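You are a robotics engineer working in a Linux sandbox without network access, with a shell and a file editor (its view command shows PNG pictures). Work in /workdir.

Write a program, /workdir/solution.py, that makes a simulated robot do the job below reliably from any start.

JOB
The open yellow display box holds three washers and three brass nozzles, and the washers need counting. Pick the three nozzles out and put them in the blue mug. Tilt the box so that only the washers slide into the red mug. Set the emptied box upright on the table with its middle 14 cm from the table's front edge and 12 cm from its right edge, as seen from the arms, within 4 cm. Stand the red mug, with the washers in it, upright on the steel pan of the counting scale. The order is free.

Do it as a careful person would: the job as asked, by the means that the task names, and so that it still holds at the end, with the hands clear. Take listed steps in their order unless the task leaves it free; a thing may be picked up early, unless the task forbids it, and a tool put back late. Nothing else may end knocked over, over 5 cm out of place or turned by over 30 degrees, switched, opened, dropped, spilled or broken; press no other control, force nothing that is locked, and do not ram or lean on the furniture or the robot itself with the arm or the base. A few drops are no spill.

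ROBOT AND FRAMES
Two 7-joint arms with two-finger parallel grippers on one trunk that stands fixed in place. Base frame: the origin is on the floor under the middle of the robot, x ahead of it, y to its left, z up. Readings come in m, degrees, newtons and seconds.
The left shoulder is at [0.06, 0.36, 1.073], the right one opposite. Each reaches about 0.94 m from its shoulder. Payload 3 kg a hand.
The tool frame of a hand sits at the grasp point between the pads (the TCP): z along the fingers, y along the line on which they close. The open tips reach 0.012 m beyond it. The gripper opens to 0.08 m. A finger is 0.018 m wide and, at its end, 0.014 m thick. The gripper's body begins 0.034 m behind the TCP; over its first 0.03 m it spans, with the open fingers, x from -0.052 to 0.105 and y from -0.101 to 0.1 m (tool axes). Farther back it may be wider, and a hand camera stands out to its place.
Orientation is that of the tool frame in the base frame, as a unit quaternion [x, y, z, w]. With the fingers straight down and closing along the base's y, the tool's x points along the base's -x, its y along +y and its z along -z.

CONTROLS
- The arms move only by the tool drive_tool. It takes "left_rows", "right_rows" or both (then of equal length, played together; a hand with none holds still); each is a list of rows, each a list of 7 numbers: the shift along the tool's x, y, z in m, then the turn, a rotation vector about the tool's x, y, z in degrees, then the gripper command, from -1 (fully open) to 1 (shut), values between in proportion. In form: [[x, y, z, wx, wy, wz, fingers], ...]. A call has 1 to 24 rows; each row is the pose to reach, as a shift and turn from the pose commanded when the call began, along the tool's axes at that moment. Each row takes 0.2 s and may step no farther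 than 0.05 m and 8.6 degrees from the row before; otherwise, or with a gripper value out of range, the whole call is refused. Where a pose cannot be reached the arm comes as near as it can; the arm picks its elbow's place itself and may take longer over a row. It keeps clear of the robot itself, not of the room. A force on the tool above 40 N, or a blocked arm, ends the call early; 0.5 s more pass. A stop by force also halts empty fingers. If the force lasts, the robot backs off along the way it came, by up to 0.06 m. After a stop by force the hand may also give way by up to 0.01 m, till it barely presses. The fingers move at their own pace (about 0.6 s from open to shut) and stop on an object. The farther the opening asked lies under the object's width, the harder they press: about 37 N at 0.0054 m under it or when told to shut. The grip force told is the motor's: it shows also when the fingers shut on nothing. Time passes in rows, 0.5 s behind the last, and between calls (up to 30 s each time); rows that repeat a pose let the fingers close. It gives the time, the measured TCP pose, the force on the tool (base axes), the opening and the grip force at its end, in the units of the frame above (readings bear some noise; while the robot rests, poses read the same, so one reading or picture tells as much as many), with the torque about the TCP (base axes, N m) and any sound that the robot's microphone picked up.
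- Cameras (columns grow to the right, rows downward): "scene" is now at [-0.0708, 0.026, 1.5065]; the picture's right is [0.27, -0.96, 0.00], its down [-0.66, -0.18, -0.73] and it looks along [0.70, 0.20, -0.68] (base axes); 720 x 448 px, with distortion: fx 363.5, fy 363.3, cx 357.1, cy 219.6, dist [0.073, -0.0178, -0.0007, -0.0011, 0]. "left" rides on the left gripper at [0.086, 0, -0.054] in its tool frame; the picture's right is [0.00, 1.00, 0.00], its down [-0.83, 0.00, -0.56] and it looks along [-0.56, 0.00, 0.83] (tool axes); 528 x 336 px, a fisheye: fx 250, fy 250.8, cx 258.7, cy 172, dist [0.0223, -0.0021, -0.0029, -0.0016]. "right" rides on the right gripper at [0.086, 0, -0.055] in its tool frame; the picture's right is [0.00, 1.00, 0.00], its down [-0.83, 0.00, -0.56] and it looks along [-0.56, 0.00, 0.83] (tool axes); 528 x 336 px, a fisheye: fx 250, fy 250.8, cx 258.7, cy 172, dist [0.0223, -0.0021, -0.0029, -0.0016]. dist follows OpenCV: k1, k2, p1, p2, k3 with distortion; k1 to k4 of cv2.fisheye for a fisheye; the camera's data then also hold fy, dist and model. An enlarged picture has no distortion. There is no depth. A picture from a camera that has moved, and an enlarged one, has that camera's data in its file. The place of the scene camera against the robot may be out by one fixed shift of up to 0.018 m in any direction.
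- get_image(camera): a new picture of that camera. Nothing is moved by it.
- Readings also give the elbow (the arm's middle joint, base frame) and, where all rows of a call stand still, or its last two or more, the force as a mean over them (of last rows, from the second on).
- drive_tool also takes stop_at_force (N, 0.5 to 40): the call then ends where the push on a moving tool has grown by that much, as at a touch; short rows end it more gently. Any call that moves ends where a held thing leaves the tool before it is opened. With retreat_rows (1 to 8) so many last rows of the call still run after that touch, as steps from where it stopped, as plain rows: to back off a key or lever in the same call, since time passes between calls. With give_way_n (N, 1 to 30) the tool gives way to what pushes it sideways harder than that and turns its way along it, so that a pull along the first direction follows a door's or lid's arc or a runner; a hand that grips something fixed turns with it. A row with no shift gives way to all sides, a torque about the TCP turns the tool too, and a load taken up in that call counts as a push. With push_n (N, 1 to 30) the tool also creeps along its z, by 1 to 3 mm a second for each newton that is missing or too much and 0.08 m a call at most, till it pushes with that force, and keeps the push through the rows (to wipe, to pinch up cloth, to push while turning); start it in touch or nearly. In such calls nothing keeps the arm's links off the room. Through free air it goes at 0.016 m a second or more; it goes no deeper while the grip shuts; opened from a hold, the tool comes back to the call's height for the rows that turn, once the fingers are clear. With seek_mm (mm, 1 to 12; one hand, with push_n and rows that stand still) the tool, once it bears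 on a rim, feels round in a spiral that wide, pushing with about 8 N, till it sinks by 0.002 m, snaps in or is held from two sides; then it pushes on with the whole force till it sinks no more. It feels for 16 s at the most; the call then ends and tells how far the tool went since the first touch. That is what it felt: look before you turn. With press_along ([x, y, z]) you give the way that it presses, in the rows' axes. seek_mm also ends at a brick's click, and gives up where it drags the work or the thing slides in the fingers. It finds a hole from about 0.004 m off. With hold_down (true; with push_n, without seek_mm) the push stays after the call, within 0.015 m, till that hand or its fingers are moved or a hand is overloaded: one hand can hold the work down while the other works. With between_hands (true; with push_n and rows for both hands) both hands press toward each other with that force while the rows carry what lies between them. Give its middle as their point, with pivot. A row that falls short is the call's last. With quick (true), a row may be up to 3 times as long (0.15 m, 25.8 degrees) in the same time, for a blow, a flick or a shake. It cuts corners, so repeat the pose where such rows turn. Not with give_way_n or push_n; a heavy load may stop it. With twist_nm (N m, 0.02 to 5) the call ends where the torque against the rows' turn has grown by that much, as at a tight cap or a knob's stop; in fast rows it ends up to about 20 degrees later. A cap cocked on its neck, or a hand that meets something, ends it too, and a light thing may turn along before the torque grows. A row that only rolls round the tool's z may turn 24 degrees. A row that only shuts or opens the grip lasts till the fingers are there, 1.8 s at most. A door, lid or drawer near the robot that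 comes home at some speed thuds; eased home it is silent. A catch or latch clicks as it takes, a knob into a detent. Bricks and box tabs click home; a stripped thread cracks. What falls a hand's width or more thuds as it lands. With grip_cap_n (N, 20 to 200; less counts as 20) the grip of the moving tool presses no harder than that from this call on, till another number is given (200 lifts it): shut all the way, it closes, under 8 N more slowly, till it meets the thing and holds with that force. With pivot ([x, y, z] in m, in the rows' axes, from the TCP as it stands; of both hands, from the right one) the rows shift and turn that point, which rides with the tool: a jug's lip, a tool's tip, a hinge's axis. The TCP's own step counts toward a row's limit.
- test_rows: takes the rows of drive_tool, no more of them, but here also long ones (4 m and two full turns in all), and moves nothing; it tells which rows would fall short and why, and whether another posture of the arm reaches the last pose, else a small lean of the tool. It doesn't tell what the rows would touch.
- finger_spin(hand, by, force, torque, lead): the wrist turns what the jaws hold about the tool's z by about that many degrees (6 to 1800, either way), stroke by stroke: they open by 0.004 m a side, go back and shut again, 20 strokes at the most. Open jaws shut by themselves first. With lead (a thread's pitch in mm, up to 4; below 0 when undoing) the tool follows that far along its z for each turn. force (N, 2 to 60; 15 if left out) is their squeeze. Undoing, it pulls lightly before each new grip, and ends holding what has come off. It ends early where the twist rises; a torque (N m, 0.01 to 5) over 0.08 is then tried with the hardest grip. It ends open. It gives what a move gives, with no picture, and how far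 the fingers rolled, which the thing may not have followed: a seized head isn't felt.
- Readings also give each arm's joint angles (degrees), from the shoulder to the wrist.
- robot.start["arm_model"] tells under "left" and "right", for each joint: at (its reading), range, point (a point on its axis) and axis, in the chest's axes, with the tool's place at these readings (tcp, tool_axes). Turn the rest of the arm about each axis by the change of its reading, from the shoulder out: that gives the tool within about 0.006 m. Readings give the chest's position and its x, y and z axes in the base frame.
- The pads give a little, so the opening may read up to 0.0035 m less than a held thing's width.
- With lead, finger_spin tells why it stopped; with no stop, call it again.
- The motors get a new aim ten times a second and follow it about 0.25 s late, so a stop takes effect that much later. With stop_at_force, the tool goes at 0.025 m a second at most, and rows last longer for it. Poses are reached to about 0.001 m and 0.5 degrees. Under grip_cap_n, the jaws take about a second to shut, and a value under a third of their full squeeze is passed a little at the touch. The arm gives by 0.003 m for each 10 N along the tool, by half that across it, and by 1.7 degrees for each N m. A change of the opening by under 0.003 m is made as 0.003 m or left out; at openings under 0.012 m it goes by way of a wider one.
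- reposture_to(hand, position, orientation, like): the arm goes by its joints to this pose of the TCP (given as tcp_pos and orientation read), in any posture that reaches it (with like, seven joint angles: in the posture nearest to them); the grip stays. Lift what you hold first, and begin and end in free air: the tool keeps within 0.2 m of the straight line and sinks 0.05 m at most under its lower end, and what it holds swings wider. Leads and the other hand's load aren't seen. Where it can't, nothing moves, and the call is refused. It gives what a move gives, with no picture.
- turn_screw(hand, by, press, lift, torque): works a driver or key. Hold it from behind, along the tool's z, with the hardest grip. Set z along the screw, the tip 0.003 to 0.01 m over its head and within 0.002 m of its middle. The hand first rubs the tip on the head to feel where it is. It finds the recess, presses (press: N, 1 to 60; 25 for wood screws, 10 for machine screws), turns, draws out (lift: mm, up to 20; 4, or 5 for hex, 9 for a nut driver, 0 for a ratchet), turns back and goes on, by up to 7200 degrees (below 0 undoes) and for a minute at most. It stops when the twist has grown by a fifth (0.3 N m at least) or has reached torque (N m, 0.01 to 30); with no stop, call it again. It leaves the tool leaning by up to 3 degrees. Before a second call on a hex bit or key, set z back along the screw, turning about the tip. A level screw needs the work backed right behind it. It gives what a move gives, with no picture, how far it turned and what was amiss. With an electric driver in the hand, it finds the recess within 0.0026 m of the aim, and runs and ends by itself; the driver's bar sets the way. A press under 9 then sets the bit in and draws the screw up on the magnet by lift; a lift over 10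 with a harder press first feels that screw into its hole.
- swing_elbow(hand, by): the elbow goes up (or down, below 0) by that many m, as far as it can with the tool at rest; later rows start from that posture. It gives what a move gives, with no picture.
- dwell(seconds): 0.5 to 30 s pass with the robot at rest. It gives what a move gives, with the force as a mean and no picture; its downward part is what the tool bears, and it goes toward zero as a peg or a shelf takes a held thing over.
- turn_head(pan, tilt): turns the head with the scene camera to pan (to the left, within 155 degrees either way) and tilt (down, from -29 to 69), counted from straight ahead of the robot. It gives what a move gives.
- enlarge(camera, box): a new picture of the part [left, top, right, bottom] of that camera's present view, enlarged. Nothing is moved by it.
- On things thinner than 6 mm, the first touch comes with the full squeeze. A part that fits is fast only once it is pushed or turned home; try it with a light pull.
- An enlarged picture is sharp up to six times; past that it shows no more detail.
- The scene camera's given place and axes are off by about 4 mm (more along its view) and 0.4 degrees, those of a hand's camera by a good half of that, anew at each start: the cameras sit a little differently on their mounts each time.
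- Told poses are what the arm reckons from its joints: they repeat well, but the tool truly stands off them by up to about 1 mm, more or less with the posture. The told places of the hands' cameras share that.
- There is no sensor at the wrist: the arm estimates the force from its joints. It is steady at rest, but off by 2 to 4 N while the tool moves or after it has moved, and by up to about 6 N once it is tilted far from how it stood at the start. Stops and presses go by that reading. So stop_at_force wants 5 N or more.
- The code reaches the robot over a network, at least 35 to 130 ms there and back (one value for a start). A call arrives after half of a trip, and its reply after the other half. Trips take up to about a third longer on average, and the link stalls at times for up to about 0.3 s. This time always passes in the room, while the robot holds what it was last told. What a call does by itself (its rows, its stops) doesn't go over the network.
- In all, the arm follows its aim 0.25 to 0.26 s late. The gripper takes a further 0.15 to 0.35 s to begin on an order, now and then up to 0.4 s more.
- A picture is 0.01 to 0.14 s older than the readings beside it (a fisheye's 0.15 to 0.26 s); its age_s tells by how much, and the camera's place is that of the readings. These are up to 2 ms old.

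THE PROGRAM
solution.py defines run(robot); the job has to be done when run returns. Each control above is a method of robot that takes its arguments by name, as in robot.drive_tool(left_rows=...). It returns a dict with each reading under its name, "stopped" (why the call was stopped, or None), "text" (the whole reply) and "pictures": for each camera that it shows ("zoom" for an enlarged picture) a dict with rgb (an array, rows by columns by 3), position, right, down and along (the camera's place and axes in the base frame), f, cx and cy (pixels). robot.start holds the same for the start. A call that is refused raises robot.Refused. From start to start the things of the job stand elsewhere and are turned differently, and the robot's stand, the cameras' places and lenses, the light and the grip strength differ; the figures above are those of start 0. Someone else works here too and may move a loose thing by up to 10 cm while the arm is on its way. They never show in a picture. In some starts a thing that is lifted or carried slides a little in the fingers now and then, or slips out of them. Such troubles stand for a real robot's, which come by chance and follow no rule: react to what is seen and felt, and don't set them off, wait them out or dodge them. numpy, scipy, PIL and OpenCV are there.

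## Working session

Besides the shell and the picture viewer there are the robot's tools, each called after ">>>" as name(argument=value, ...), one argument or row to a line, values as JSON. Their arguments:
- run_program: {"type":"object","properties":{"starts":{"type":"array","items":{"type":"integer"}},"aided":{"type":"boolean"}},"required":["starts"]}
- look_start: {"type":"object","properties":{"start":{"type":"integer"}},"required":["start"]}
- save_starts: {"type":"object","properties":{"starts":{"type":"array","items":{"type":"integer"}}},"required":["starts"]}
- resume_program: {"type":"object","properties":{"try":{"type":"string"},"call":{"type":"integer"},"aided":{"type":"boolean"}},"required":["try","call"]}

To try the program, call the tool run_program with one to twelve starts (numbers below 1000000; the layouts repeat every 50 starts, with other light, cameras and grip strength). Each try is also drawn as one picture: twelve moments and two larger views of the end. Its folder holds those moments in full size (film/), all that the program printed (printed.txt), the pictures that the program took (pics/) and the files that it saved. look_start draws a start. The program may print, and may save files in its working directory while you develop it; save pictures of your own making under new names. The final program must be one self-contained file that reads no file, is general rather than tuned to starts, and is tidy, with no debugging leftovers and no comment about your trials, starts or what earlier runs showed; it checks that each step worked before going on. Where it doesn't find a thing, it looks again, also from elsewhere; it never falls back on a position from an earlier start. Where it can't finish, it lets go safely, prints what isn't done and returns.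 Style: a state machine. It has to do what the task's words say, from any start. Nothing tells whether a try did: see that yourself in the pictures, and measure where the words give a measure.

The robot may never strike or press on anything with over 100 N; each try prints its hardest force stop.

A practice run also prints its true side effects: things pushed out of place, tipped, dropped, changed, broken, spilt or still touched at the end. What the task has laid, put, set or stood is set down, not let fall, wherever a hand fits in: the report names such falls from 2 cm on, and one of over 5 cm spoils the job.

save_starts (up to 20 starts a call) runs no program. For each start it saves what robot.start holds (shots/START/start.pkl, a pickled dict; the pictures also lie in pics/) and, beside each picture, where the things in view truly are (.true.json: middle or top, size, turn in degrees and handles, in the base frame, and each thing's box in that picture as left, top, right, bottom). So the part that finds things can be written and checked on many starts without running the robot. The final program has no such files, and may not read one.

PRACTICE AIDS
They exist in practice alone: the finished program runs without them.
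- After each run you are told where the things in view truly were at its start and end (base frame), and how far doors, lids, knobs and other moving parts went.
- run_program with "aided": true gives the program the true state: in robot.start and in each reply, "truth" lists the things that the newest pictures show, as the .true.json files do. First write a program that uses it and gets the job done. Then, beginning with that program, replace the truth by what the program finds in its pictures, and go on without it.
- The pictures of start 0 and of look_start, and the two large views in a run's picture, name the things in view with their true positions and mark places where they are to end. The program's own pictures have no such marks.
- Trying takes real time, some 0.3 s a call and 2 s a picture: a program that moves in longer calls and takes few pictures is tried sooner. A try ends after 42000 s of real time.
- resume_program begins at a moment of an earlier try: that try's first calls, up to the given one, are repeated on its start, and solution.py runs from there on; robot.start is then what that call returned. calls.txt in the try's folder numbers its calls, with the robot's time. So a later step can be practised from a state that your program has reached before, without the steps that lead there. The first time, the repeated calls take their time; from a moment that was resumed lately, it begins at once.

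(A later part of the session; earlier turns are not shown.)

View /workdir/dev/m.png

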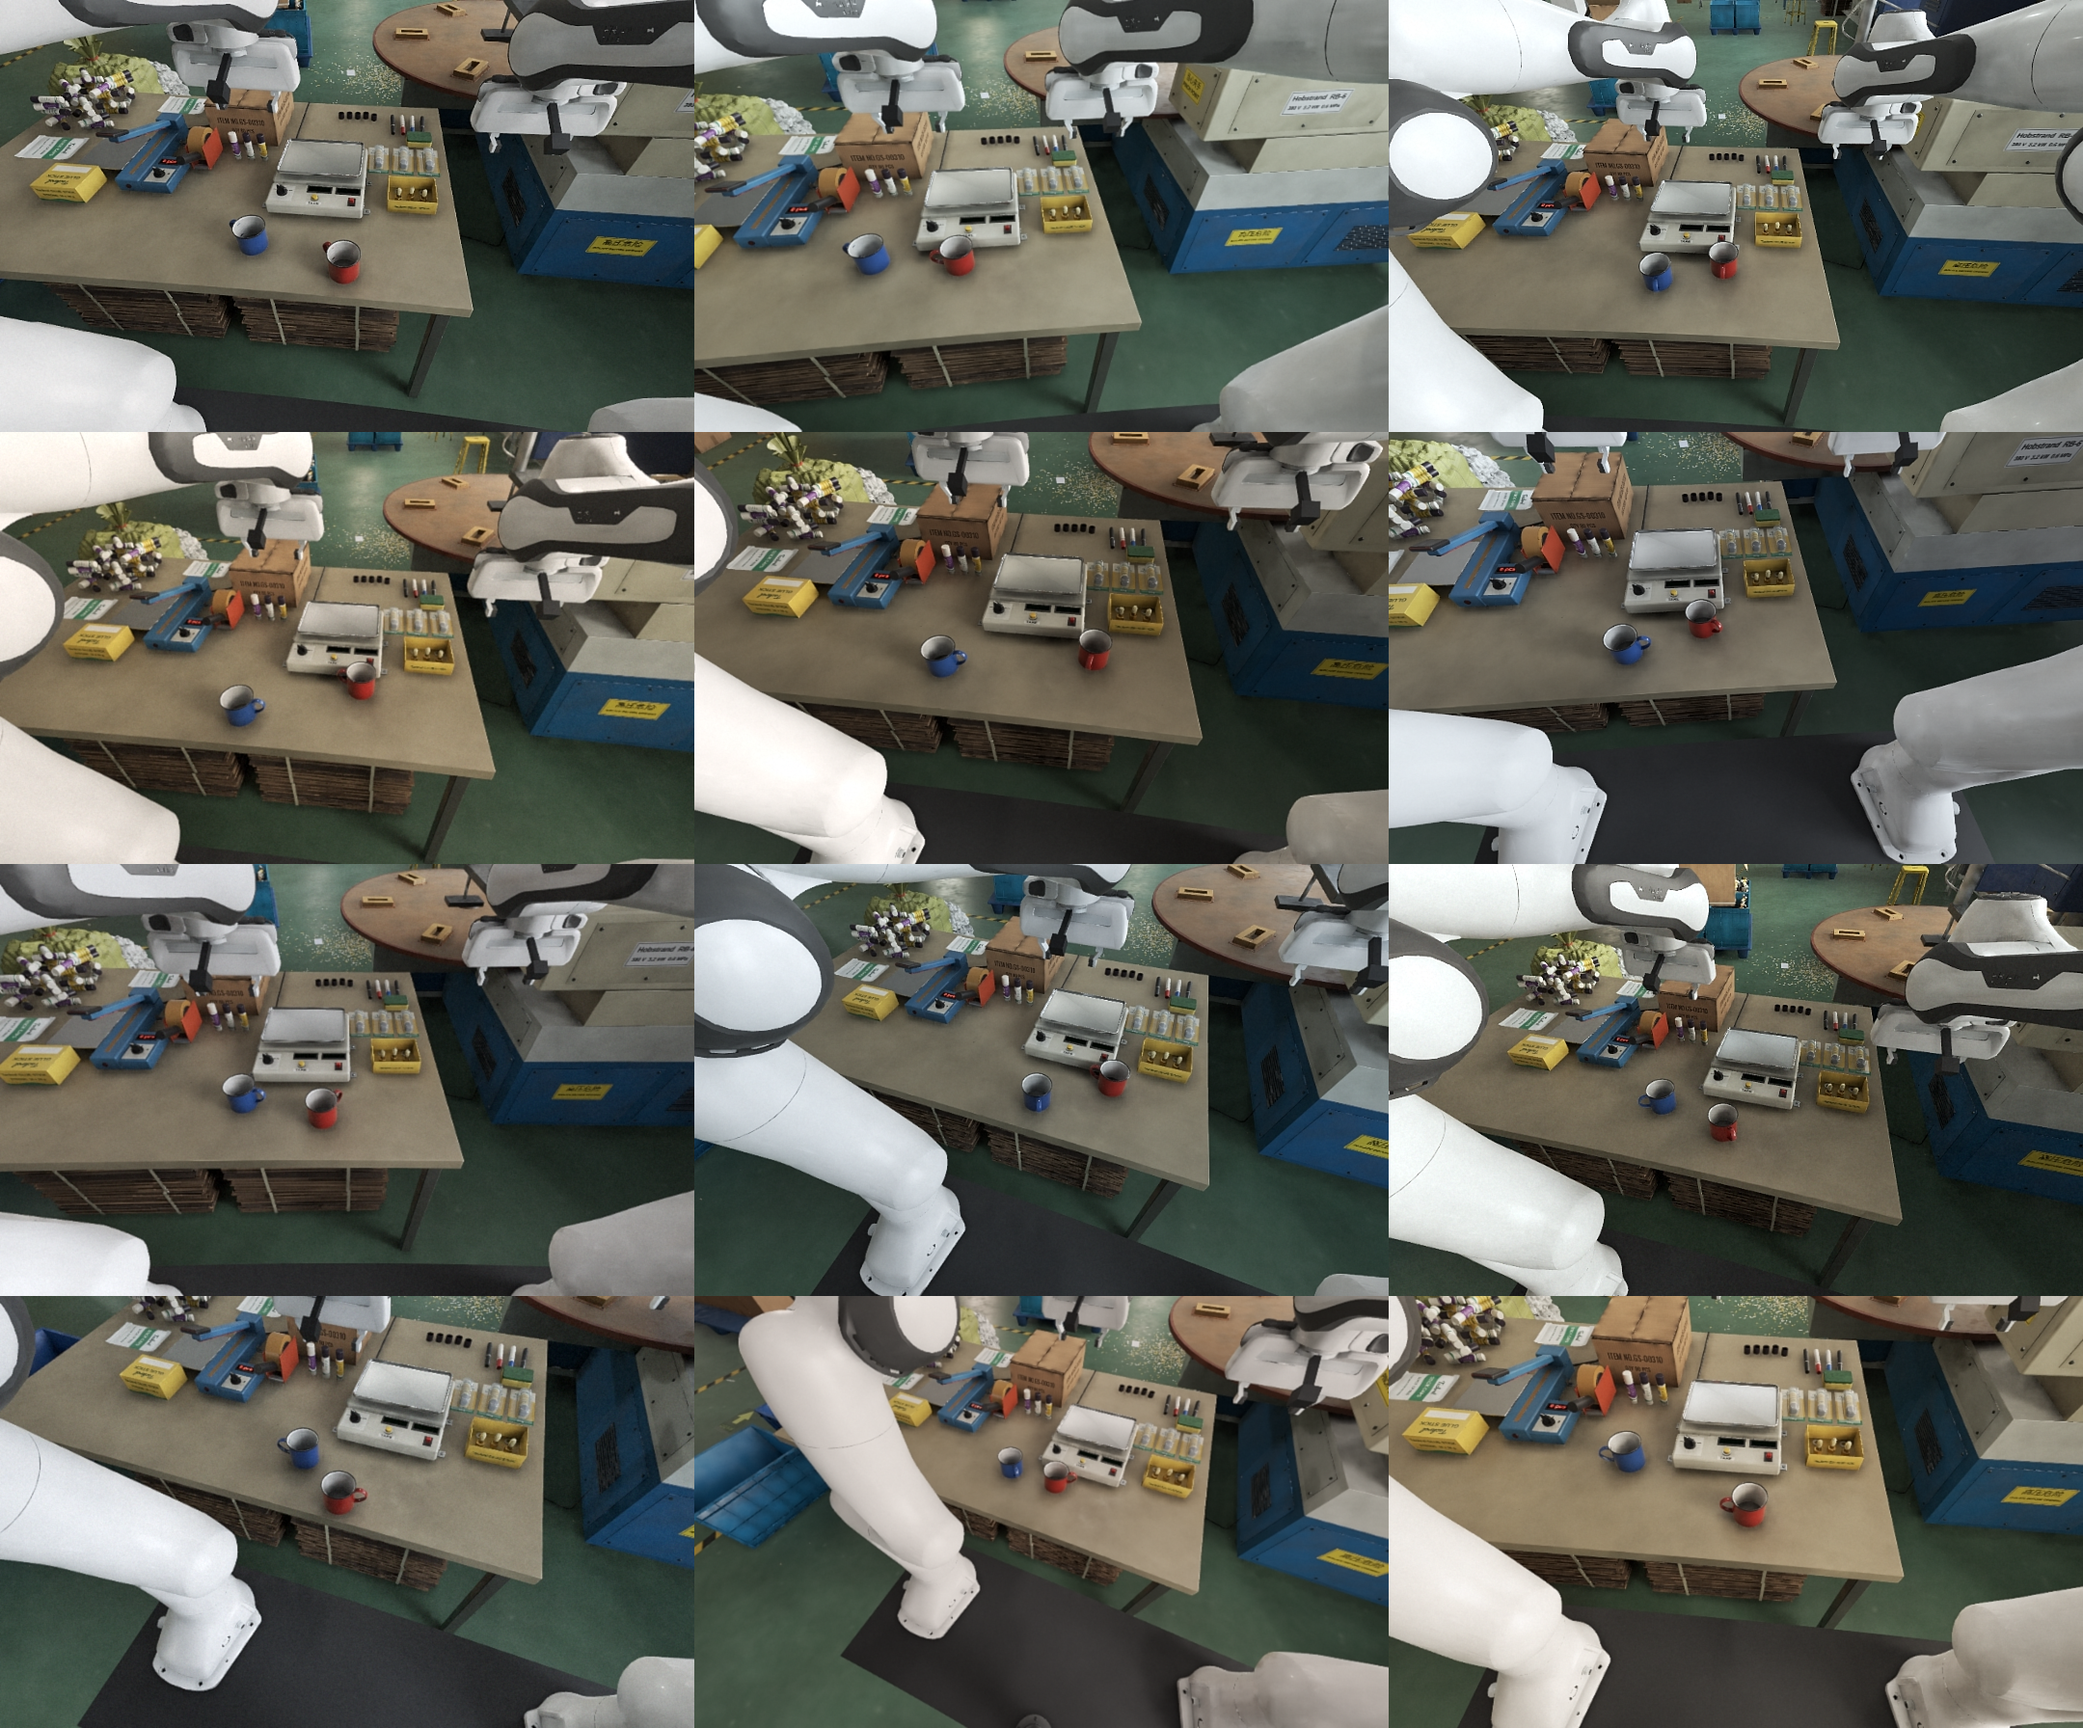

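```bash
cd /workdir; cat > dev/lay.py <<'E'
import json,pickle,glob,os
import numpy as np
def things(s):
    T={}
    for c in ['scene','left','right']:
        for t in json.load(open(f'/workdir/shots/{s}/pics/000_{c}.true.json'))['things']:
            k=(t['name'],tuple(t.get('centre',t.get('top'))))
            if k not in T: T[k]=t
    return list(T.values())
if __name__=='__main__':
  for s in range(50):
    if not os.path.exists(f'shots/{s}'): continue
    T=things(s)
    g=lambda n:[t for t in T if t['name']==n]
    tb=g('packing table')[0]; c=np.array(tb['centre'][:2])+[-0.5,-0.82]
    m=sorted(g('enamel mug'),key=lambda t:t['centre'][1])
    b=g('display box')[0]
    print(s,'corner',c.round(2),tb['yaw'],tb['foot_top_z'][1],'box',(b['centre'][:2]-c).round(3),b['yaw'],'mugs',[(t['centre'][:2],t['yaw']) for t in m])
E
python3 dev/lay.py
```

```text
0 corner [ 0.4 -0.3] 90.0 0.74 box [0.38 0.14] -90.0 mugs [([0.471, 0.036], -149.0), ([0.522, 0.468], 42.0)]
1 corner [ 0.4  -0.25] 90.0 0.74 box [0.38 0.14] -90.0 mugs [([0.487, 0.088], 52.0), ([0.551, 0.356], 66.0)]
2 corner [ 0.35 -0.3 ] 90.0 0.74 box [0.38 0.14] -90.0 mugs [([0.564, 0.178], 95.0), ([0.594, 0.417], 74.0)]
3 corner [ 0.35 -0.25] 90.0 0.74 box [0.38 0.14] -90.0 mugs [([0.553, 0.062], -178.0), ([0.499, 0.251], -167.0)]
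4 corner [ 0.4 -0.3] 90.0 0.74 box [0.38 0.14] -90.0 mugs [([0.626, 0.062], 81.0), ([0.493, 0.358], -90.0)]
5 corner [ 0.35 -0.3 ] 90.0 0.74 box [0.38 0.14] -90.0 mugs [([0.54, -0.039], 168.0), ([0.481, 0.35], -93.0)]
6 corner [ 0.3 -0.3] 90.0 0.74 box [0.38 0.14] -90.0 mugs [([0.497, 0.046], -131.0), ([0.431, 0.254], -90.0)]
7 corner [ 0.4 -0.3] 90.0 0.74 box [0.38 0.14] -90.0 mugs [([0.546, 0.058], -46.0), ([0.587, 0.288], -104.0)]
8 corner [ 0.35 -0.25] 90.0 0.74 box [0.38 0.14] -90.0 mugs [([0.581, 0.048], 83.0), ([0.438, 0.227], -156.0)]
9 corner [ 0.35 -0.3 ] 90.0 0.74 box [0.38 0.14] -90.0 mugs [([0.485, 0.172], -139.0), ([0.541, 0.41], 132.0)]
10 corner [ 0.35 -0.3 ] 90.0 0.74 box [0.38 0.14] -90.0 mugs [([0.407, 0.192], -84.0), ([0.518, 0.364], 101.0)]
11 corner [ 0.3 -0.3] 90.0 0.74 box [0.38 0.14] -90.0 mugs [([0.508, 0.191], -74.0), ([0.494, 0.371], -135.0)]
12 corner [ 0.3  -0.35] 90.0 0.74 box [0.38 0.14] -90.0 mugs [([0.435, 0.032], 99.0), ([0.58, 0.377], 110.0)]
13 corner [ 0.3 -0.3] 90.0 0.74 box [0.38 0.14] -90.0 mugs [([0.419, 0.121], 18.0), ([0.44, 0.423], -70.0)]
14 corner [ 0.4  -0.35] 90.0 0.74 box [0.38 0.14] -90.0 mugs [([0.607, 0.173], -176.0), ([0.483, 0.309], -40.0)]
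15 corner [ 0.3  -0.35] 90.0 0.74 box [0.38 0.14] -90.0 mugs [([0.512, 0.043], -75.0), ([0.489, 0.254], -130.0)]
16 corner [ 0.3 -0.3] 90.0 0.74 box [0.38 0.14] -90.0 mugs [([0.469, 0.213], 51.0), ([0.543, 0.426], 83.0)]
17 corner [ 0.4  -0.35] 90.0 0.74 box [0.38 0.14] -90.0 mugs [([0.496, 0.114], -144.0), ([0.461, 0.305], -12.0)]
18 corner [ 0.3 -0.3] 90.0 0.74 box [0.38 0.14] -90.0 mugs [([0.362, 0.11], -41.0), ([0.613, 0.365], 36.0)]
19 corner [ 0.35 -0.25] 90.0 0.74 box [0.38 0.14] -90.0 mugs [([0.544, 0.139], 156.0), ([0.589, 0.401], -134.0)]
20 corner [ 0.4 -0.3] 90.0 0.74 box [0.38 0.14] -90.0 mugs [([0.584, 0.005], 58.0), ([0.604, 0.401], -154.0)]
21 corner [ 0.35 -0.25] 90.0 0.74 box [0.38 0.14] -90.0 mugs [([0.428, 0.021], -100.0), ([0.476, 0.465], -160.0)]
22 corner [ 0.35 -0.3 ] 90.0 0.74 box [0.38 0.14] -90.0 mugs [([0.425, 0.001], -59.0), ([0.471, 0.308], 91.0)]
23 corner [ 0.4 -0.3] 90.0 0.74 box [0.38 0.14] -90.0 mugs [([0.52, 0.088], 127.0), ([0.546, 0.334], 18.0)]
24 corner [ 0.35 -0.3 ] 90.0 0.74 box [0.38 0.14] -90.0 mugs [([0.509, 0.132], -75.0), ([0.639, 0.381], 38.0)]
25 corner [ 0.4 -0.3] 90.0 0.74 box [0.38 0.14] -90.0 mugs [([0.597, 0.075], 6.0), ([0.555, 0.371], 169.0)]
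26 corner [ 0.35 -0.3 ] 90.0 0.74 box [0.38 0.14] -90.0 mugs [([0.44, 0.049], 133.0), ([0.508, 0.299], -9.0)]
27 corner [ 0.3  -0.35] 90.0 0.74 box [0.38 0.14] -90.0 mugs [([0.387, -0.004], -70.0), ([0.433, 0.208], 139.0)]
28 corner [ 0.35 -0.3 ] 90.0 0.74 box [0.38 0.14] -90.0 mugs [([0.417, 0.232], -88.0), ([0.655, 0.39], 9.0)]
29 corner [ 0.35 -0.3 ] 90.0 0.74 box [0.38 0.14] -90.0 mugs [([0.499, 0.09], -173.0), ([0.519, 0.27], 178.0)]
30 corner [ 0.4  -0.35] 90.0 0.74 box [0.38 0.14] -90.0 mugs [([0.508, 0.112], -52.0), ([0.617, 0.394], 52.0)]
31 corner [ 0.35 -0.3 ] 90.0 0.74 box [0.38 0.14] -90.0 mugs [([0.526, 0.046], -21.0), ([0.422, 0.285], -150.0)]
32 corner [ 0.4 -0.3] 90.0 0.74 box [0.38 0.14] -90.0 mugs [([0.446, 0.094], 86.0), ([0.578, 0.4], -174.0)]
33 corner [ 0.35 -0.35] 90.0 0.74 box [0.38 0.14] -90.0 mugs [([0.396, 0.041], -99.0), ([0.454, 0.345], 173.0)]
34 corner [ 0.35 -0.3 ] 90.0 0.74 box [0.38 0.14] -90.0 mugs [([0.542, 0.002], -88.0), ([0.439, 0.204], 93.0)]
35 corner [ 0.4  -0.35] 90.0 0.74 box [0.38 0.14] -90.0 mugs [([0.518, -0.017], -135.0), ([0.534, 0.223], -103.0)]
36 corner [ 0.4  -0.25] 90.0 0.74 box [0.38 0.14] -90.0 mugs [([0.504, 0.029], 23.0), ([0.539, 0.464], 86.0)]
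37 corner [ 0.35 -0.25] 90.0 0.74 box [0.38 0.14] -90.0 mugs [([0.41, 0.096], 169.0), ([0.418, 0.452], 34.0)]
38 corner [ 0.35 -0.35] 90.0 0.74 box [0.38 0.14] -90.0 mugs [([0.441, 0.101], -85.0), ([0.654, 0.316], 76.0)]
39 corner [ 0.35 -0.25] 90.0 0.74 box [0.38 0.14] -90.0 mugs [([0.561, 0.117], 11.0), ([0.676, 0.431], 45.0)]
```

```bash
cd /workdir; cat > dev/lib0.py <<'E'
import numpy as np, cv2, pickle, time
from scipy.spatial.transform import Rotation as Rot
DOWN=np.diag([-1.,1.,-1.])
def Rz(a): return Rot.from_euler('z',a,degrees=True).as_matrix()
def Ry(a): return Rot.from_euler('y',a,degrees=True).as_matrix()
def Rx(a): return Rot.from_euler('x',a,degrees=True).as_matrix()
class B:
    def __init__(s,robot):
        s.r=robot; s.last=robot.start; s.g={'left':-1,'right':-1}; s.n=0
    def pose(s,h):
        return np.array(s.last[h+'_tcp_pos']),Rot.from_quat(s.last[h+'_orientation']).as_matrix()
    def move(s,h,p,R,g=None,step=0.04,ang=7,**kw):
        if g is not None: s.g[h]=g
        while True:
            p0,R0=s.pose(h)
            d=R0.T@(np.array(p)-p0); w=Rot.from_matrix(R0.T@R).as_rotvec(degrees=True)
            n=max(1,int(np.ceil(max(np.linalg.norm(d)/step,np.linalg.norm(w)/ang))))
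            rows=[[*(d*i/n),*(w*i/n),s.g[h]] for i in range(1,min(n,24)+1)]
            s.last=s.r.drive_tool(**{h+'_rows':[[float(x) for x in r] for r in rows]},**kw)
            if n<=24 or s.last['stopped']: return s.last
    def save(s,name,pic):
        pickle.dump(pic,open(name+'.pkl','wb'))
        cv2.imwrite(name+'.png',pic['rgb'][...,::-1])
E
cat dev/lib0.py > solution.py; cat >> solution.py <<'E'
def run(robot):
    b=B(robot)
    print(robot.start.get('truth'))
    r=b.move('right',[0.74,-0.16,0.93],DOWN)
    print(r['text'],list(r),list(r['pictures']))
    r=robot.get_image(camera='right'); print(r['text'],list(r)); b.save('a',r['pictures']['right'])
    r=robot.enlarge(camera='right',box=[130,80,390,300]); print(r['text'],{k:v for k,v in r['pictures']['zoom'].items() if k!='rgb'}); b.save('b',r['pictures']['zoom'])
    r=b.move('right',[0.78,-0.16,0.93],Ry(20)@DOWN)
    print(r['text'])
    r=robot.get_image(camera='right'); b.save('c',r['pictures']['right'])
    r=robot.enlarge(camera='right',box=[130,80,390,300]); b.save('d',r['pictures']['zoom'])
    r=b.move('right',[0.6,-0.16,0.80],Ry(-20)@DOWN)
    r=robot.get_image(camera='right'); b.save('e',r['pictures']['right'])
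    r=robot.enlarge(camera='right',box=[160,80,360,240]); b.save('f',r['pictures']['zoom'])
    r=b.move('left',[0.51,0.46,0.95],DOWN)
    r=robot.get_image(camera='left'); b.save('g',r['pictures']['left'])
    r=robot.enlarge(camera='left',box=[130,30,390,250]); b.save('h',r['pictures']['zoom'])
    r=robot.enlarge(camera='scene',box=[330,140,540,320]); b.save('i',r['pictures']['zoom'])
    r=robot.enlarge(camera='scene',box=[225,210,305,280]); b.save('j',r['pictures']['zoom'])
    print(robot.test_rows(right_rows=[[-0.3,0.5,0,0,0,0,-1]]))
E
```

```text
(no output)
```

>>> run_program(
  starts=[0],
  aided=true,
)

```text
start 0: the program ran to its end; ended at 11 s after 15 calls; force stops 0; side effects: none; picture: runs/003_start0/film.png
truly, at the start (base frame, m): glue nozzle middle [0.775, -0.12, 0.766], turned 90.0 degrees; enamel mug middle [0.522, 0.468, 0.78], turned 42.0 degrees; glue nozzle middle [0.785, -0.16, 0.766], turned 90.0 degrees; glue nozzle middle [0.775, -0.2, 0.766], turned 90.0 degrees; display box middle [0.78, -0.16, 0.765], turned -90.0 degrees; enamel mug middle [0.471, 0.036, 0.78], turned -149.0 degrees; washer middle [0.815, -0.2, 0.745], turned 90.0 degrees; washer middle [0.745, -0.16, 0.745], turned 90.0 degrees; packing table middle [0.9, 0.52, 0.37], turned 90.0 degrees; scale pan top [0.875, 0.14, 0.82], turned -90.0 degrees; counting scale article dial middle [0.72, 0.245, 0.801], turned to 0.0 degrees (shut 0.0, open 120.0); counting scale tare button middle [0.704, 0.14, 0.796], slid to -0.0 (shut 0.0, open 0.004); counting scale power switch middle [0.69, 0.025, 0.804], turned to -0.0 degrees (shut 0.0, open 56.0); counting scale pan middle [0.875, 0.14, 0.819], slid to 0.0015 (shut 0.0, open 0.016)
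truly, at the end (base frame, m): glue nozzle middle [0.775, -0.12, 0.766], turned 90.0 degrees; enamel mug middle [0.522, 0.468, 0.78], turned 42.0 degrees; glue nozzle middle [0.785, -0.16, 0.766], turned 90.0 degrees; glue nozzle middle [0.775, -0.2, 0.766], turned 90.0 degrees; display box middle [0.78, -0.16, 0.765], turned -90.0 degrees; enamel mug middle [0.471, 0.036, 0.78], turned -149.0 degrees; packing table middle [0.9, 0.52, 0.37], turned 90.0 degrees; scale pan top [0.875, 0.14, 0.82], turned -90.0 degrees; counting scale power switch middle [0.69, 0.025, 0.804], turned to -0.0 degrees (shut 0.0, open 56.0); counting scale tare button middle [0.704, 0.14, 0.796], slid to -0.0 (shut 0.0, open 0.004); counting scale article dial middle [0.72, 0.245, 0.801], turned to 0.0 degrees (shut 0.0, open 120.0); blister pack middle [0.99, -0.14, 0.756], turned -92.0 degrees; blister pack middle [0.99, -0.23, 0.756], turned -90.0 degrees; counting scale pan middle [0.875, 0.14, 0.819], slid to 0.0015 (shut 0.0, open 0.016); blister pack middle [0.99, -0.05, 0.756], turned -89.0 degrees; tape gun middle [0.879, 0.57, 0.804], turned -180.0 degrees
truly, parts that move: counting scale article dial turns from 0 (shut) to 120 (open) degrees: 0 at the start, 0 to 0 on the way, 0 at the end; counting scale tare button slides from 0 (shut) to 4 (open) mm: -0 at the start, -0 to -0 on the way, -0 at the end; counting scale power switch turns from 0 (shut) to 56 (open) degrees: -0 at the start, -0 to -0 on the way, -0 at the end; counting scale pan slides from 0 (shut) to 16 (open) mm: 1.5 at the start, 1.5 to 1.5 on the way, 1.5 at the end; bag sealer time dial turns from 0 (shut) to 140 (open) degrees: 0 at the start, 0 to 0 on the way, 0 at the end
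045], 'yaw': 90.0, 'tilt': 0, 'foot_top_z': [0.744, 0.789]}, {'name': 'enamel mug', 'centre': [0.522, 0.468, 0.78], 'size': [0.118, 0.086, 0.08], 'yaw': 42.0, 'tilt': 0, 'foot_top_z': [0.74, 0.82], 'handles': [[0.564, 0.506, 0.791]]}, {'name': 'glue nozzle', 'centre': [0.785, -0.16, 0.766], 'size': [0.024, 0.021, 0.045], 'yaw': 90.0, 'tilt': 0, 'foot_top_z': [0.744, 0.789]}, {'name': 'glue nozzle', 'centre': [0.775, -0.2, 0.766], 'size': [0.024, 0.021, 0.045], 'yaw': 90.0, 'tilt': 0, 'foot_top_z': [0.744, 0.789]}, {'name': 'display box', 'centre': [0.78, -0.16, 0.765], 'size': [0.15, 0.12, 0.05], 'yaw': -90.0, 'tilt': 0, 'foot_top_z': [0.74, 0.79]}, {'name': 'enamel mug', 'centre': [0.471, 0.036, 0.78], 'size': [0.118, 0.086, 0.08], 'yaw': -149.0, 'tilt': 0, 'foot_top_z': [0.74, 0.82], 'handles': [[0.422, 0.006, 0.791]]}, {'name': 'washer', 'centre': [0.815, -0.2, 0.745], 'size': [0.024, 0.024, 0.003], 'yaw': 90.0, 'tilt': 0, 'foot_top_z': [0.744, 0.747]}, {'name': 'packing table', 'centre': [0.9, 0.52, 0.37], 'size': [1.64, 1.0, 0.74], 'yaw': 90.0, 'tilt': 0, 'foot_top_z': [0.0, 0.74]}, {'name': 'scale pan', 'top': [0.875, 0.14, 0.82], 'size': [0.25, 0.17], 'yaw': -90.0}, {'name': 'counting scale power switch', 'centre': [0.69, 0.025, 0.804], 'handles': [[0.687, 0.025, 0.811]], 'moves': 'turns', 'axis': [0.0, 1.0, 0.0], 'pivot': [0.698, 0.025, 0.79], 'now': -0.0, 'shut_open': [0.0, 56.0]}, {'name': 'counting scale tare button', 'centre': [0.704, 0.14, 0.796], 'handles': [[0.704, 0.14, 0.801]], 'moves': 'slides', 'axis': [0.0, 0.0, -1.0], 'now': -0.0, 'shut_open': [0.0, 0.004]}, {'name': 'counting scale article dial', 'centre': [0.72, 0.245, 0.801], 'handles': [[0.72, 0.245, 0.809]], 'moves': 'turns', 'axis': [0.0, 0.0, -1.0], 'pivot': [0.72, 0.245, 0.79], 'now': 0.0, 'shut_open':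 [0.0, 120.0]}, {'name': 'bag sealer time dial', 'centre': [0.775, 0.665, 0.791], 'handles': [[0.775, 0.665, 0.799]], 'moves': 'turns', 'axis': [0.0, 0.0, -1.0], 'pivot': [0.775, 0.665, 0.78], 'now': 0.0, 'shut_open': [0.0, 140.0]}, {'name': 'blister pack', 'centre': [0.99, -0.14, 0.756], 'size': [0.076, 0.16, 0.032], 'yaw': -92.0, 'tilt': 180, 'foot_top_z': [0.74, 0.772]}, {'name': 'blister pack', 'centre': [0.99, -0.23, 0.756], 'size': [0.076, 0.16, 0.032], 'yaw': -90.0, 'tilt': 180, 'foot_top_z': [0.74, 0.772]}, {'name': 'counting scale pan', 'centre': [0.875, 0.14, 0.819], 'moves': 'slides', 'axis': [0.0, 0.0, -1.0], 'now': 0.0015, 'shut_open': [0.0, 0.016]}], 'pictures': {}}
```

```bash
cd /workdir/runs/003_start0; ls . pics; cat calls.txt | cut -c1-200; tail -n +2 printed.txt | cut -c1-400 | head -70; python3 - <<'E'
from PIL import Image
for n in 'abcdefghij': print(n,Image.open(n+'.png').size)
E
```

```text
.:
a.pkl
a.png
b.pkl
b.png
c.pkl
c.png
calls.txt
d.pkl
d.png
e.pkl
e.png
f.pkl
f.png
film
film.png
g.pkl
g.png
h.pkl
h.png
i.pkl
i.png
j.pkl
j.png
pics
printed.txt
solution.py

pics:
000_left.json
000_left.png
000_right.json
000_right.png
000_scene.json
000_scene.png
002_right.json
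002_right.png
003_zoom.json
003_zoom.png
005_right.json
005_right.png
006_zoom.json
006_zoom.png
009_right.json
009_right.png
010_zoom.json
010_zoom.png
012_left.json
012_left.png
013_zoom.json
013_zoom.png
014_zoom.json
014_zoom.png
015_zoom.json
015_zoom.png
1 2.4 s drive_tool
2 2.5 s get_image
3 2.5 s enlarge
4 3.9 s drive_tool
5 4.0 s get_image
6 4.1 s enlarge
7 7.1 s drive_tool
8 7.2 s get_image
9 7.3 s enlarge
10 10.5 s drive_tool
11 10.6 s get_image
12 10.7 s enlarge
13 10.8 s enlarge
14 10.9 s enlarge
15 11.0 s test_rows
clock: 2.4
left_tcp_pos: [0.6081, 0.2169, 1.1605]
left_orientation: [-0.002, 1.0, -0.001, 0.001]
left_contact_force: [-0.5, -0.2, 1.0]
left_ft_torque: [-0.01, -0.07, -0.15]
left_gripper_width: 0.08
left_finger_force: 0.0
left_joint angles: [10.3, 0.7, 4.3, 104.5, 0.0, 74.8, 14.9]
left_elbow: [0.1442, 0.3381, 1.388]
right_tcp_pos: [0.7403, -0.1598, 0.9303]
right_orientation: [0.0, 1.0, 0.0, -0.003]
right_contact_force: [0.5, 0.8, 1.8]
right_ft_torque: [0.03, -0.02, -0.16]
right_gripper_width: 0.08
right_finger_force: 0.1
right_joint angles: [9.7, 37.1, 8.4, 86.0, -5.9, 57.6, 19.6]
right_elbow: [0.31, -0.3051, 1.276]
right joints allow a turn about the tool's z of: [110.0, -250.0]
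chest position: [-0.0003, -0.0, 1.0731]
chest axes: [[1.0, 0.0, 0.0003], [0.0, 1.0, -0.0001], [-0.0003, 0.0001, 1.0]]
head pan, tilt: [15.7, 43.2] ['stopped', 'text', 'clock', 'left_tcp_pos', 'left_orientation', 'left_contact_force', 'left_ft_torque', 'left_gripper_width', 'left_finger_force', 'left_joint angles', 'left_elbow', 'right_tcp_pos', 'right_orientation', 'right_contact_force', 'right_ft_torque', 'right_gripper_width', 'right_finger_force', 'right_joint angles', 'right_elbow', "right joints allow a turn
taken ['stopped', 'text', 'taken', 'truth', 'pictures']
1.68 times; it has an f, cx and cy of its own {'position': array([ 0.6546, -0.1599,  0.9839]), 'right': array([-1.e-04,  1.e+00, -4.e-04]), 'down': array([8.299e-01, 3.000e-04, 5.579e-01]), 'along': array([ 5.579e-01, -2.000e-04, -8.299e-01]), 'f': 421.0, 'cx': 260.6, 'cy': 222.8, 'age_s': 0.171}
clock: 3.9
left_tcp_pos: [0.6087, 0.2171, 1.16]
left_orientation: [-0.002, 1.0, -0.001, 0.0]
left_contact_force: [0.8, -0.4, 0.5]
left_ft_torque: [-0.01, 0.12, -0.07]
left_gripper_width: 0.08
left_finger_force: 0.1
left_joint angles: [10.3, 0.7, 4.3, 104.4, 0.0, 74.8, 14.9]
left_elbow: [0.1442, 0.3381, 1.388]
right_tcp_pos: [0.7741, -0.1605, 0.9301]
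right_orientation: [-0.001, 0.99, -0.001, -0.144]
right_contact_force: [1.2, 1.3, 1.4]
right_ft_torque: [0.02, 0.02, -0.15]
right_gripper_width: 0.08
right_finger_force: 0.2
right_joint angles: [11.6, 66.1, 8.4, 32.5, -3.3, 97.7, 16.1]
right_elbow: [0.3728, -0.283, 1.1271]
right hand out of reach, approached as far as the arm can: row 3 (row 3: the arm is stretched; short by 0.006 m and 3.0 degrees)
right joints allow a turn about the tool's z of: [100.0, -230.0]
chest position: [0.0001, -0.0, 1.0731]
chest axes: [[1.0, 0.0, -0.0001], [0.0, 1.0, 0.0], [0.0001, 0.0, 1.0]]
head pan, tilt: [15.7, 43.2]
{'stopped': None, 'text': 'right hand would fall short: row 1 (row 1: the arm is stretched; short by 0.244 m and 0.0 degrees; no clear posture reaches the last pose from here)', 'right hand would fall short': 'row 1 (row 1: the arm is stretched; short by 0.244 m and 0.0 degrees; no clear posture reaches the last pose from here)', 'truth': [{'name': 'glue nozzle', 'centre': [0.775, -0.12, 0.766], '
a (528, 336)
b (528, 528)
c (528, 336)
d (528, 528)
e (528, 336)
f (528, 528)
g (528, 336)
h (528, 528)
i (720, 450)
j (720, 450)
```

```bash
cd /workdir; cat > dev/mont.py <<'E'
import sys
from PIL import Image
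def mont(files,cols,out='/workdir/dev/m.png',scale=1):
    ims=[Image.open(f).convert('RGB') if isinstance(f,str) else Image.fromarray(f) for f in files]
    ims=[m.resize((int(m.width*scale),int(m.height*scale)),Image.LANCZOS) for m in ims]
    w=max(m.width for m in ims); rows=[ims[i:i+cols] for i in range(0,len(ims),cols)]
    W=Image.new('RGB',(w*cols,sum(max(m.height for m in r) for r in rows))); y=0
    for r in rows:
        for i,m in enumerate(r): W.paste(m,(w*i,y))
        y+=max(m.height for m in r)
    W.save(out)
if __name__=='__main__': mont(sys.argv[3:],int(sys.argv[1]),scale=float(sys.argv[2]))
E
cd runs/003_start0; python3 ../../dev/mont.py 3 1 a.png e.png g.png b.png f.png h.png
```

```text
(no output)
```

View /workdir/dev/m.png

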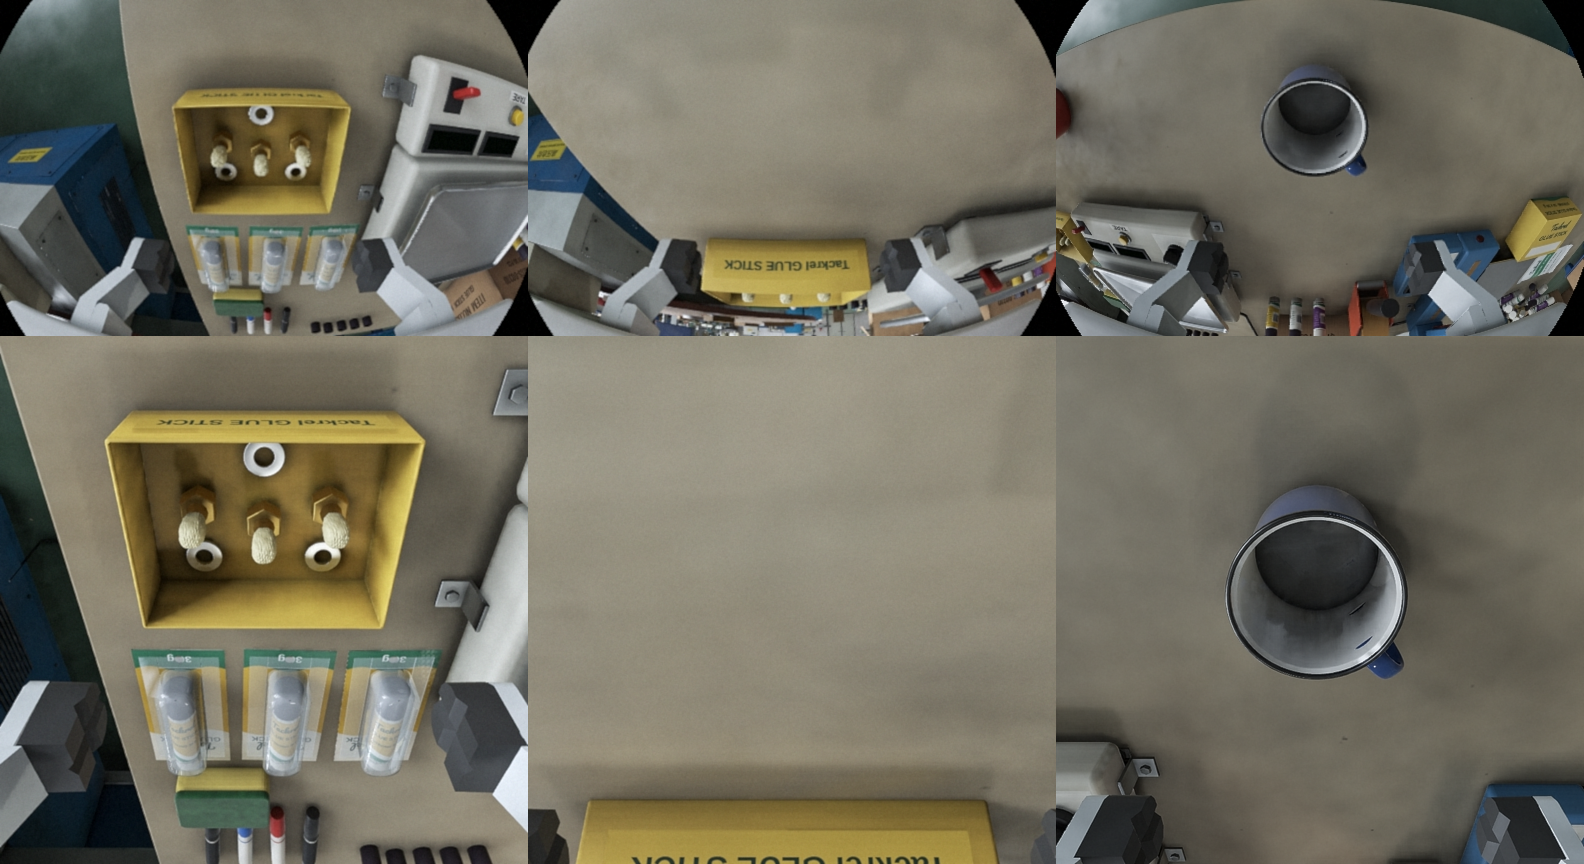

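View /workdir/runs/003_start0/i.png

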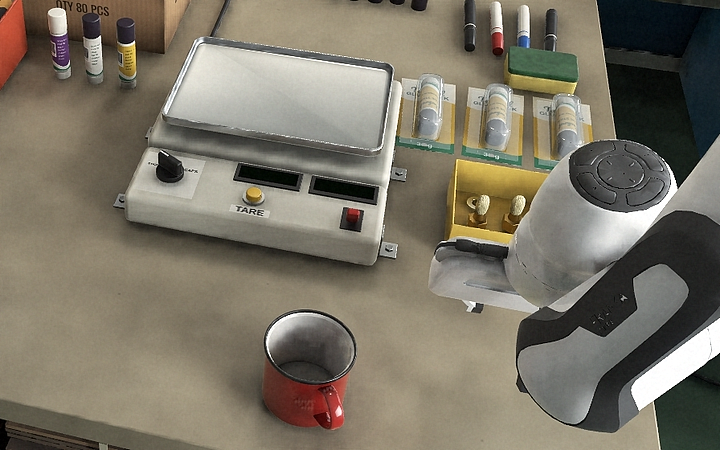

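```bash
cd /workdir; cat dev/lib0.py > solution.py; cat >> solution.py <<'E'
def brief(r,h):
    print(r['stopped'],r[h+'_tcp_pos'],r[h+'_contact_force'],r[h+'_gripper_width'],r[h+'_finger_force'],r[h+'_joint angles'],[l for l in r['text'].split('\n') if not l.startswith(('left_','right_','chest','head','clock')) and 'allow' not in l])
def run(robot):
    b=B(robot)
    R=Rz(90)@DOWN
    brief(b.move('right',[0.775,-0.2,0.88],R,g=0.0),'right')
    r=robot.get_image(camera='right'); b.save('a',r['pictures']['right'])
    brief(b.move('right',[0.775,-0.2,0.781],R,step=0.02),'right')
    r=robot.get_image(camera='right'); b.save('b',r['pictures']['right'])
    brief(b.move('right',[0.775,-0.2,0.781],R,g=1,grip_cap_n=30),'right')
    brief(b.move('right',[0.775,-0.2,0.781],R),'right')
    brief(b.move('right',[0.775,-0.2,0.87],R,step=0.02),'right')
    r=robot.get_image(camera='right'); b.save('c',r['pictures']['right'])
    brief(b.move('right',[0.55,-0.1,1.0],R),'right')
    brief(b.move('left',[0.55,0.2,1.05],Rz(-90)@Ry(-56)@DOWN),'left')
    brief(b.move('left',[0.55,0.13,1.04],Rz(-90)@Ry(-56)@DOWN),'left')
    r=robot.get_image(camera='left'); b.save('d',r['pictures']['left'])
    r=robot.enlarge(camera='left',box=[190,110,330,250]); b.save('e',r['pictures']['zoom'])
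    brief(b.move('right',[0.55,-0.13,1.0],Rz(0)@DOWN),'right')
    r=robot.enlarge(camera='left',box=[190,110,330,250]); b.save('f',r['pictures']['zoom'])
    brief(b.move('right',[0.55,-0.15,0.80],Rz(0)@DOWN),'right')
    brief(b.move('right',[0.55,-0.15,0.77],Rz(0)@DOWN,stop_at_force=5),'right')
    p,_=b.pose('right')
    brief(b.move('right',p,DOWN,g=0),'right')
    brief(b.move('right',p+[0,0,0.1],DOWN,g=-1),'right')
    brief(b.move('right',[0.47,-0.15,0.83],Ry(-20)@DOWN,g=-1),'right')
    r=robot.get_image(camera='right'); b.save('g',r['pictures']['right'])
    print([t for t in r['truth'] if 'nozzle' in t['name']])
E
```

```text
(no output)
```

>>> run_program(
  starts=[0],
  aided=true,
)

```text
start 0: the program ran to its end; ended at 27 s after 21 calls; force stops 0; side effects: none; picture: runs/004_start0/film.png
truly, at the start (base frame, m): glue nozzle middle [0.775, -0.12, 0.766], turned 90.0 degrees; enamel mug middle [0.522, 0.468, 0.78], turned 42.0 degrees; glue nozzle middle [0.785, -0.16, 0.766], turned 90.0 degrees; glue nozzle middle [0.775, -0.2, 0.766], turned 90.0 degrees; display box middle [0.78, -0.16, 0.765], turned -90.0 degrees; enamel mug middle [0.471, 0.036, 0.78], turned -149.0 degrees; washer middle [0.815, -0.2, 0.745], turned 90.0 degrees; washer middle [0.745, -0.16, 0.745], turned 90.0 degrees; packing table middle [0.9, 0.52, 0.37], turned 90.0 degrees; scale pan top [0.875, 0.14, 0.82], turned -90.0 degrees; counting scale article dial middle [0.72, 0.245, 0.801], turned to 0.0 degrees (shut 0.0, open 120.0); counting scale tare button middle [0.704, 0.14, 0.796], slid to -0.0 (shut 0.0, open 0.004); counting scale power switch middle [0.69, 0.025, 0.804], turned to -0.0 degrees (shut 0.0, open 56.0); counting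 scale pan middle [0.875, 0.14, 0.819], slid to 0.0015 (shut 0.0, open 0.016)
truly, at the end (base frame, m): glue nozzle middle [0.775, -0.12, 0.766], turned 90.0 degrees; enamel mug middle [0.522, 0.468, 0.78], turned 42.0 degrees; glue nozzle middle [0.785, -0.16, 0.766], turned 90.0 degrees; glue nozzle middle [0.549, -0.149, 0.762], turned 0.0 degrees; display box middle [0.78, -0.16, 0.765], turned -90.0 degrees; enamel mug middle [0.471, 0.036, 0.78], turned -149.0 degrees; washer middle [0.815, -0.2, 0.745], turned 90.0 degrees; packing table middle [0.9, 0.52, 0.37], turned 90.0 degrees; scale pan top [0.875, 0.14, 0.82], turned -90.0 degrees; counting scale power switch middle [0.69, 0.025, 0.804], turned to -0.0 degrees (shut 0.0, open 56.0); counting scale tare button middle [0.704, 0.14, 0.796], slid to -0.0 (shut 0.0, open 0.004); counting scale article dial middle [0.72, 0.245, 0.801], turned to 0.0 degrees (shut 0.0, open 120.0); counting scale pan middle [0.875, 0.14, 0.819], slid to 0.0015 (shut 0.0, open 0.016)
truly, parts that move: counting scale article dial turns from 0 (shut) to 120 (open) degrees: 0 at the start, 0 to 0 on the way, 0 at the end; counting scale tare button slides from 0 (shut) to 4 (open) mm: -0 at the start, -0 to -0 on the way, -0 at the end; counting scale power switch turns from 0 (shut) to 56 (open) degrees: -0 at the start, -0 to -0 on the way, -0 at the end; counting scale pan slides from 0 (shut) to 16 (open) mm: 1.5 at the start, 1.5 to 1.5 on the way, 1.5 at the end
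None [0.7754, -0.2001, 0.8802] [1.3, 0.0, 1.0] 0.04 0.1 [5.1, 45.7, 10.0, 79.2, -8.6, 55.9, -73.1] []
None [0.7747, -0.2005, 0.7812] [1.9, 1.7, -0.2] 0.04 0.2 [5.8, 55.3, 9.0, 77.6, -9.9, 47.8, -72.3] []
None [0.7754, -0.1997, 0.7804] [2.2, 2.1, 0.6] 0.0096 6.1 [5.9, 55.5, 9.0, 77.4, -9.9, 47.9, -72.2] []
None [0.7753, -0.1996, 0.7814] [2.2, 1.2, 0.2] 0.009 27.7 [5.8, 55.4, 9.0, 77.4, -9.9, 47.9, -72.2] []
None [0.7742, -0.2005, 0.8701] [1.0, 2.6, -0.2] 0.009 27.1 [4.8, 46.2, 10.4, 80.1, -9.2, 54.4, -73.1] []
None [0.5507, -0.0997, 0.9998] [0.9, 2.0, 0.4] 0.009 27.8 [9.7, 6.3, 18.6, 122.0, -2.6, 52.3, -60.0] []
None [0.55, 0.2001, 1.0512] [-1.2, -1.2, 0.8] 0.08 0.0 [16.0, -2.3, -13.7, 132.4, 63.6, 66.7, -124.1] []
None [0.55, 0.13, 1.0387] [-1.2, -0.7, 0.2] 0.08 0.0 [20.3, 0.3, -8.8, 131.5, 69.2, 60.5, -122.9] []
None [0.5502, -0.13, 1.0002] [0.5, 1.8, 0.0] 0.009 27.2 [11.7, 3.7, 13.6, 125.2, -1.5, 51.2, 25.6] []
None [0.5499, -0.1486, 0.8004] [1.7, 0.3, 0.6] 0.009 27.4 [13.3, 26.0, 9.0, 129.8, -9.3, 24.6, 29.8] []
stopped in row 1 (right hand): the force on the tool changed by as much as was asked; the commanded pose now lies on the row's line, as far along as the tool got [0.5498, -0.1501, 0.7763] [1.5, 0.7, 0.9] 0.009 27.7 [14.1, 29.4, 7.9, 129.0, -10.2, 22.1, 30.5] ["stopped in row 1 (right hand): the force on the tool changed by as much as was asked; the commanded pose now lies on the row's line, as far along as the tool got"]
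None [0.5498, -0.1501, 0.7763] [1.5, 0.6, 0.9] 0.04 0.0 [14.1, 29.4, 7.9, 129.0, -10.2, 22.1, 30.5] []
None [0.5503, -0.1504, 0.8759] [4.0, -1.8, 0.5] 0.08 0.0 [11.5, 15.6, 11.4, 130.7, -5.1, 34.4, 27.1] []
None [0.4707, -0.1494, 0.8308] [2.0, 1.4, 0.2] 0.08 0.1 [46.1, 15.4, -26.2, 147.1, -67.1, 0.4, 88.7] []
[{'name': 'glue nozzle', 'centre': [0.775, -0.12, 0.766], 'size': [0.024, 0.021, 0.045], 'yaw': 90.0, 'tilt': 0, 'foot_top_z': [0.744, 0.789]}, {'name': 'glue nozzle', 'centre': [0.785, -0.16, 0.766], 'size': [0.024, 0.021, 0.045], 'yaw': 90.0, 'tilt': 0, 'foot_top_z': [0.744, 0.789]}, {'name': 'glue nozzle', 'centre': [0.549, -0.149, 0.762], 'size': [0.024, 0.021, 0.045], 'yaw': 0.0, 'tilt': 0, 'foot_top_z': [0.74, 0.785]}]
```

```bash
cd /workdir/runs/004_start0; python3 ../../dev/mont.py 3 1 b.png c.png g.png e.png f.png d.png
```

```text
(no output)
```

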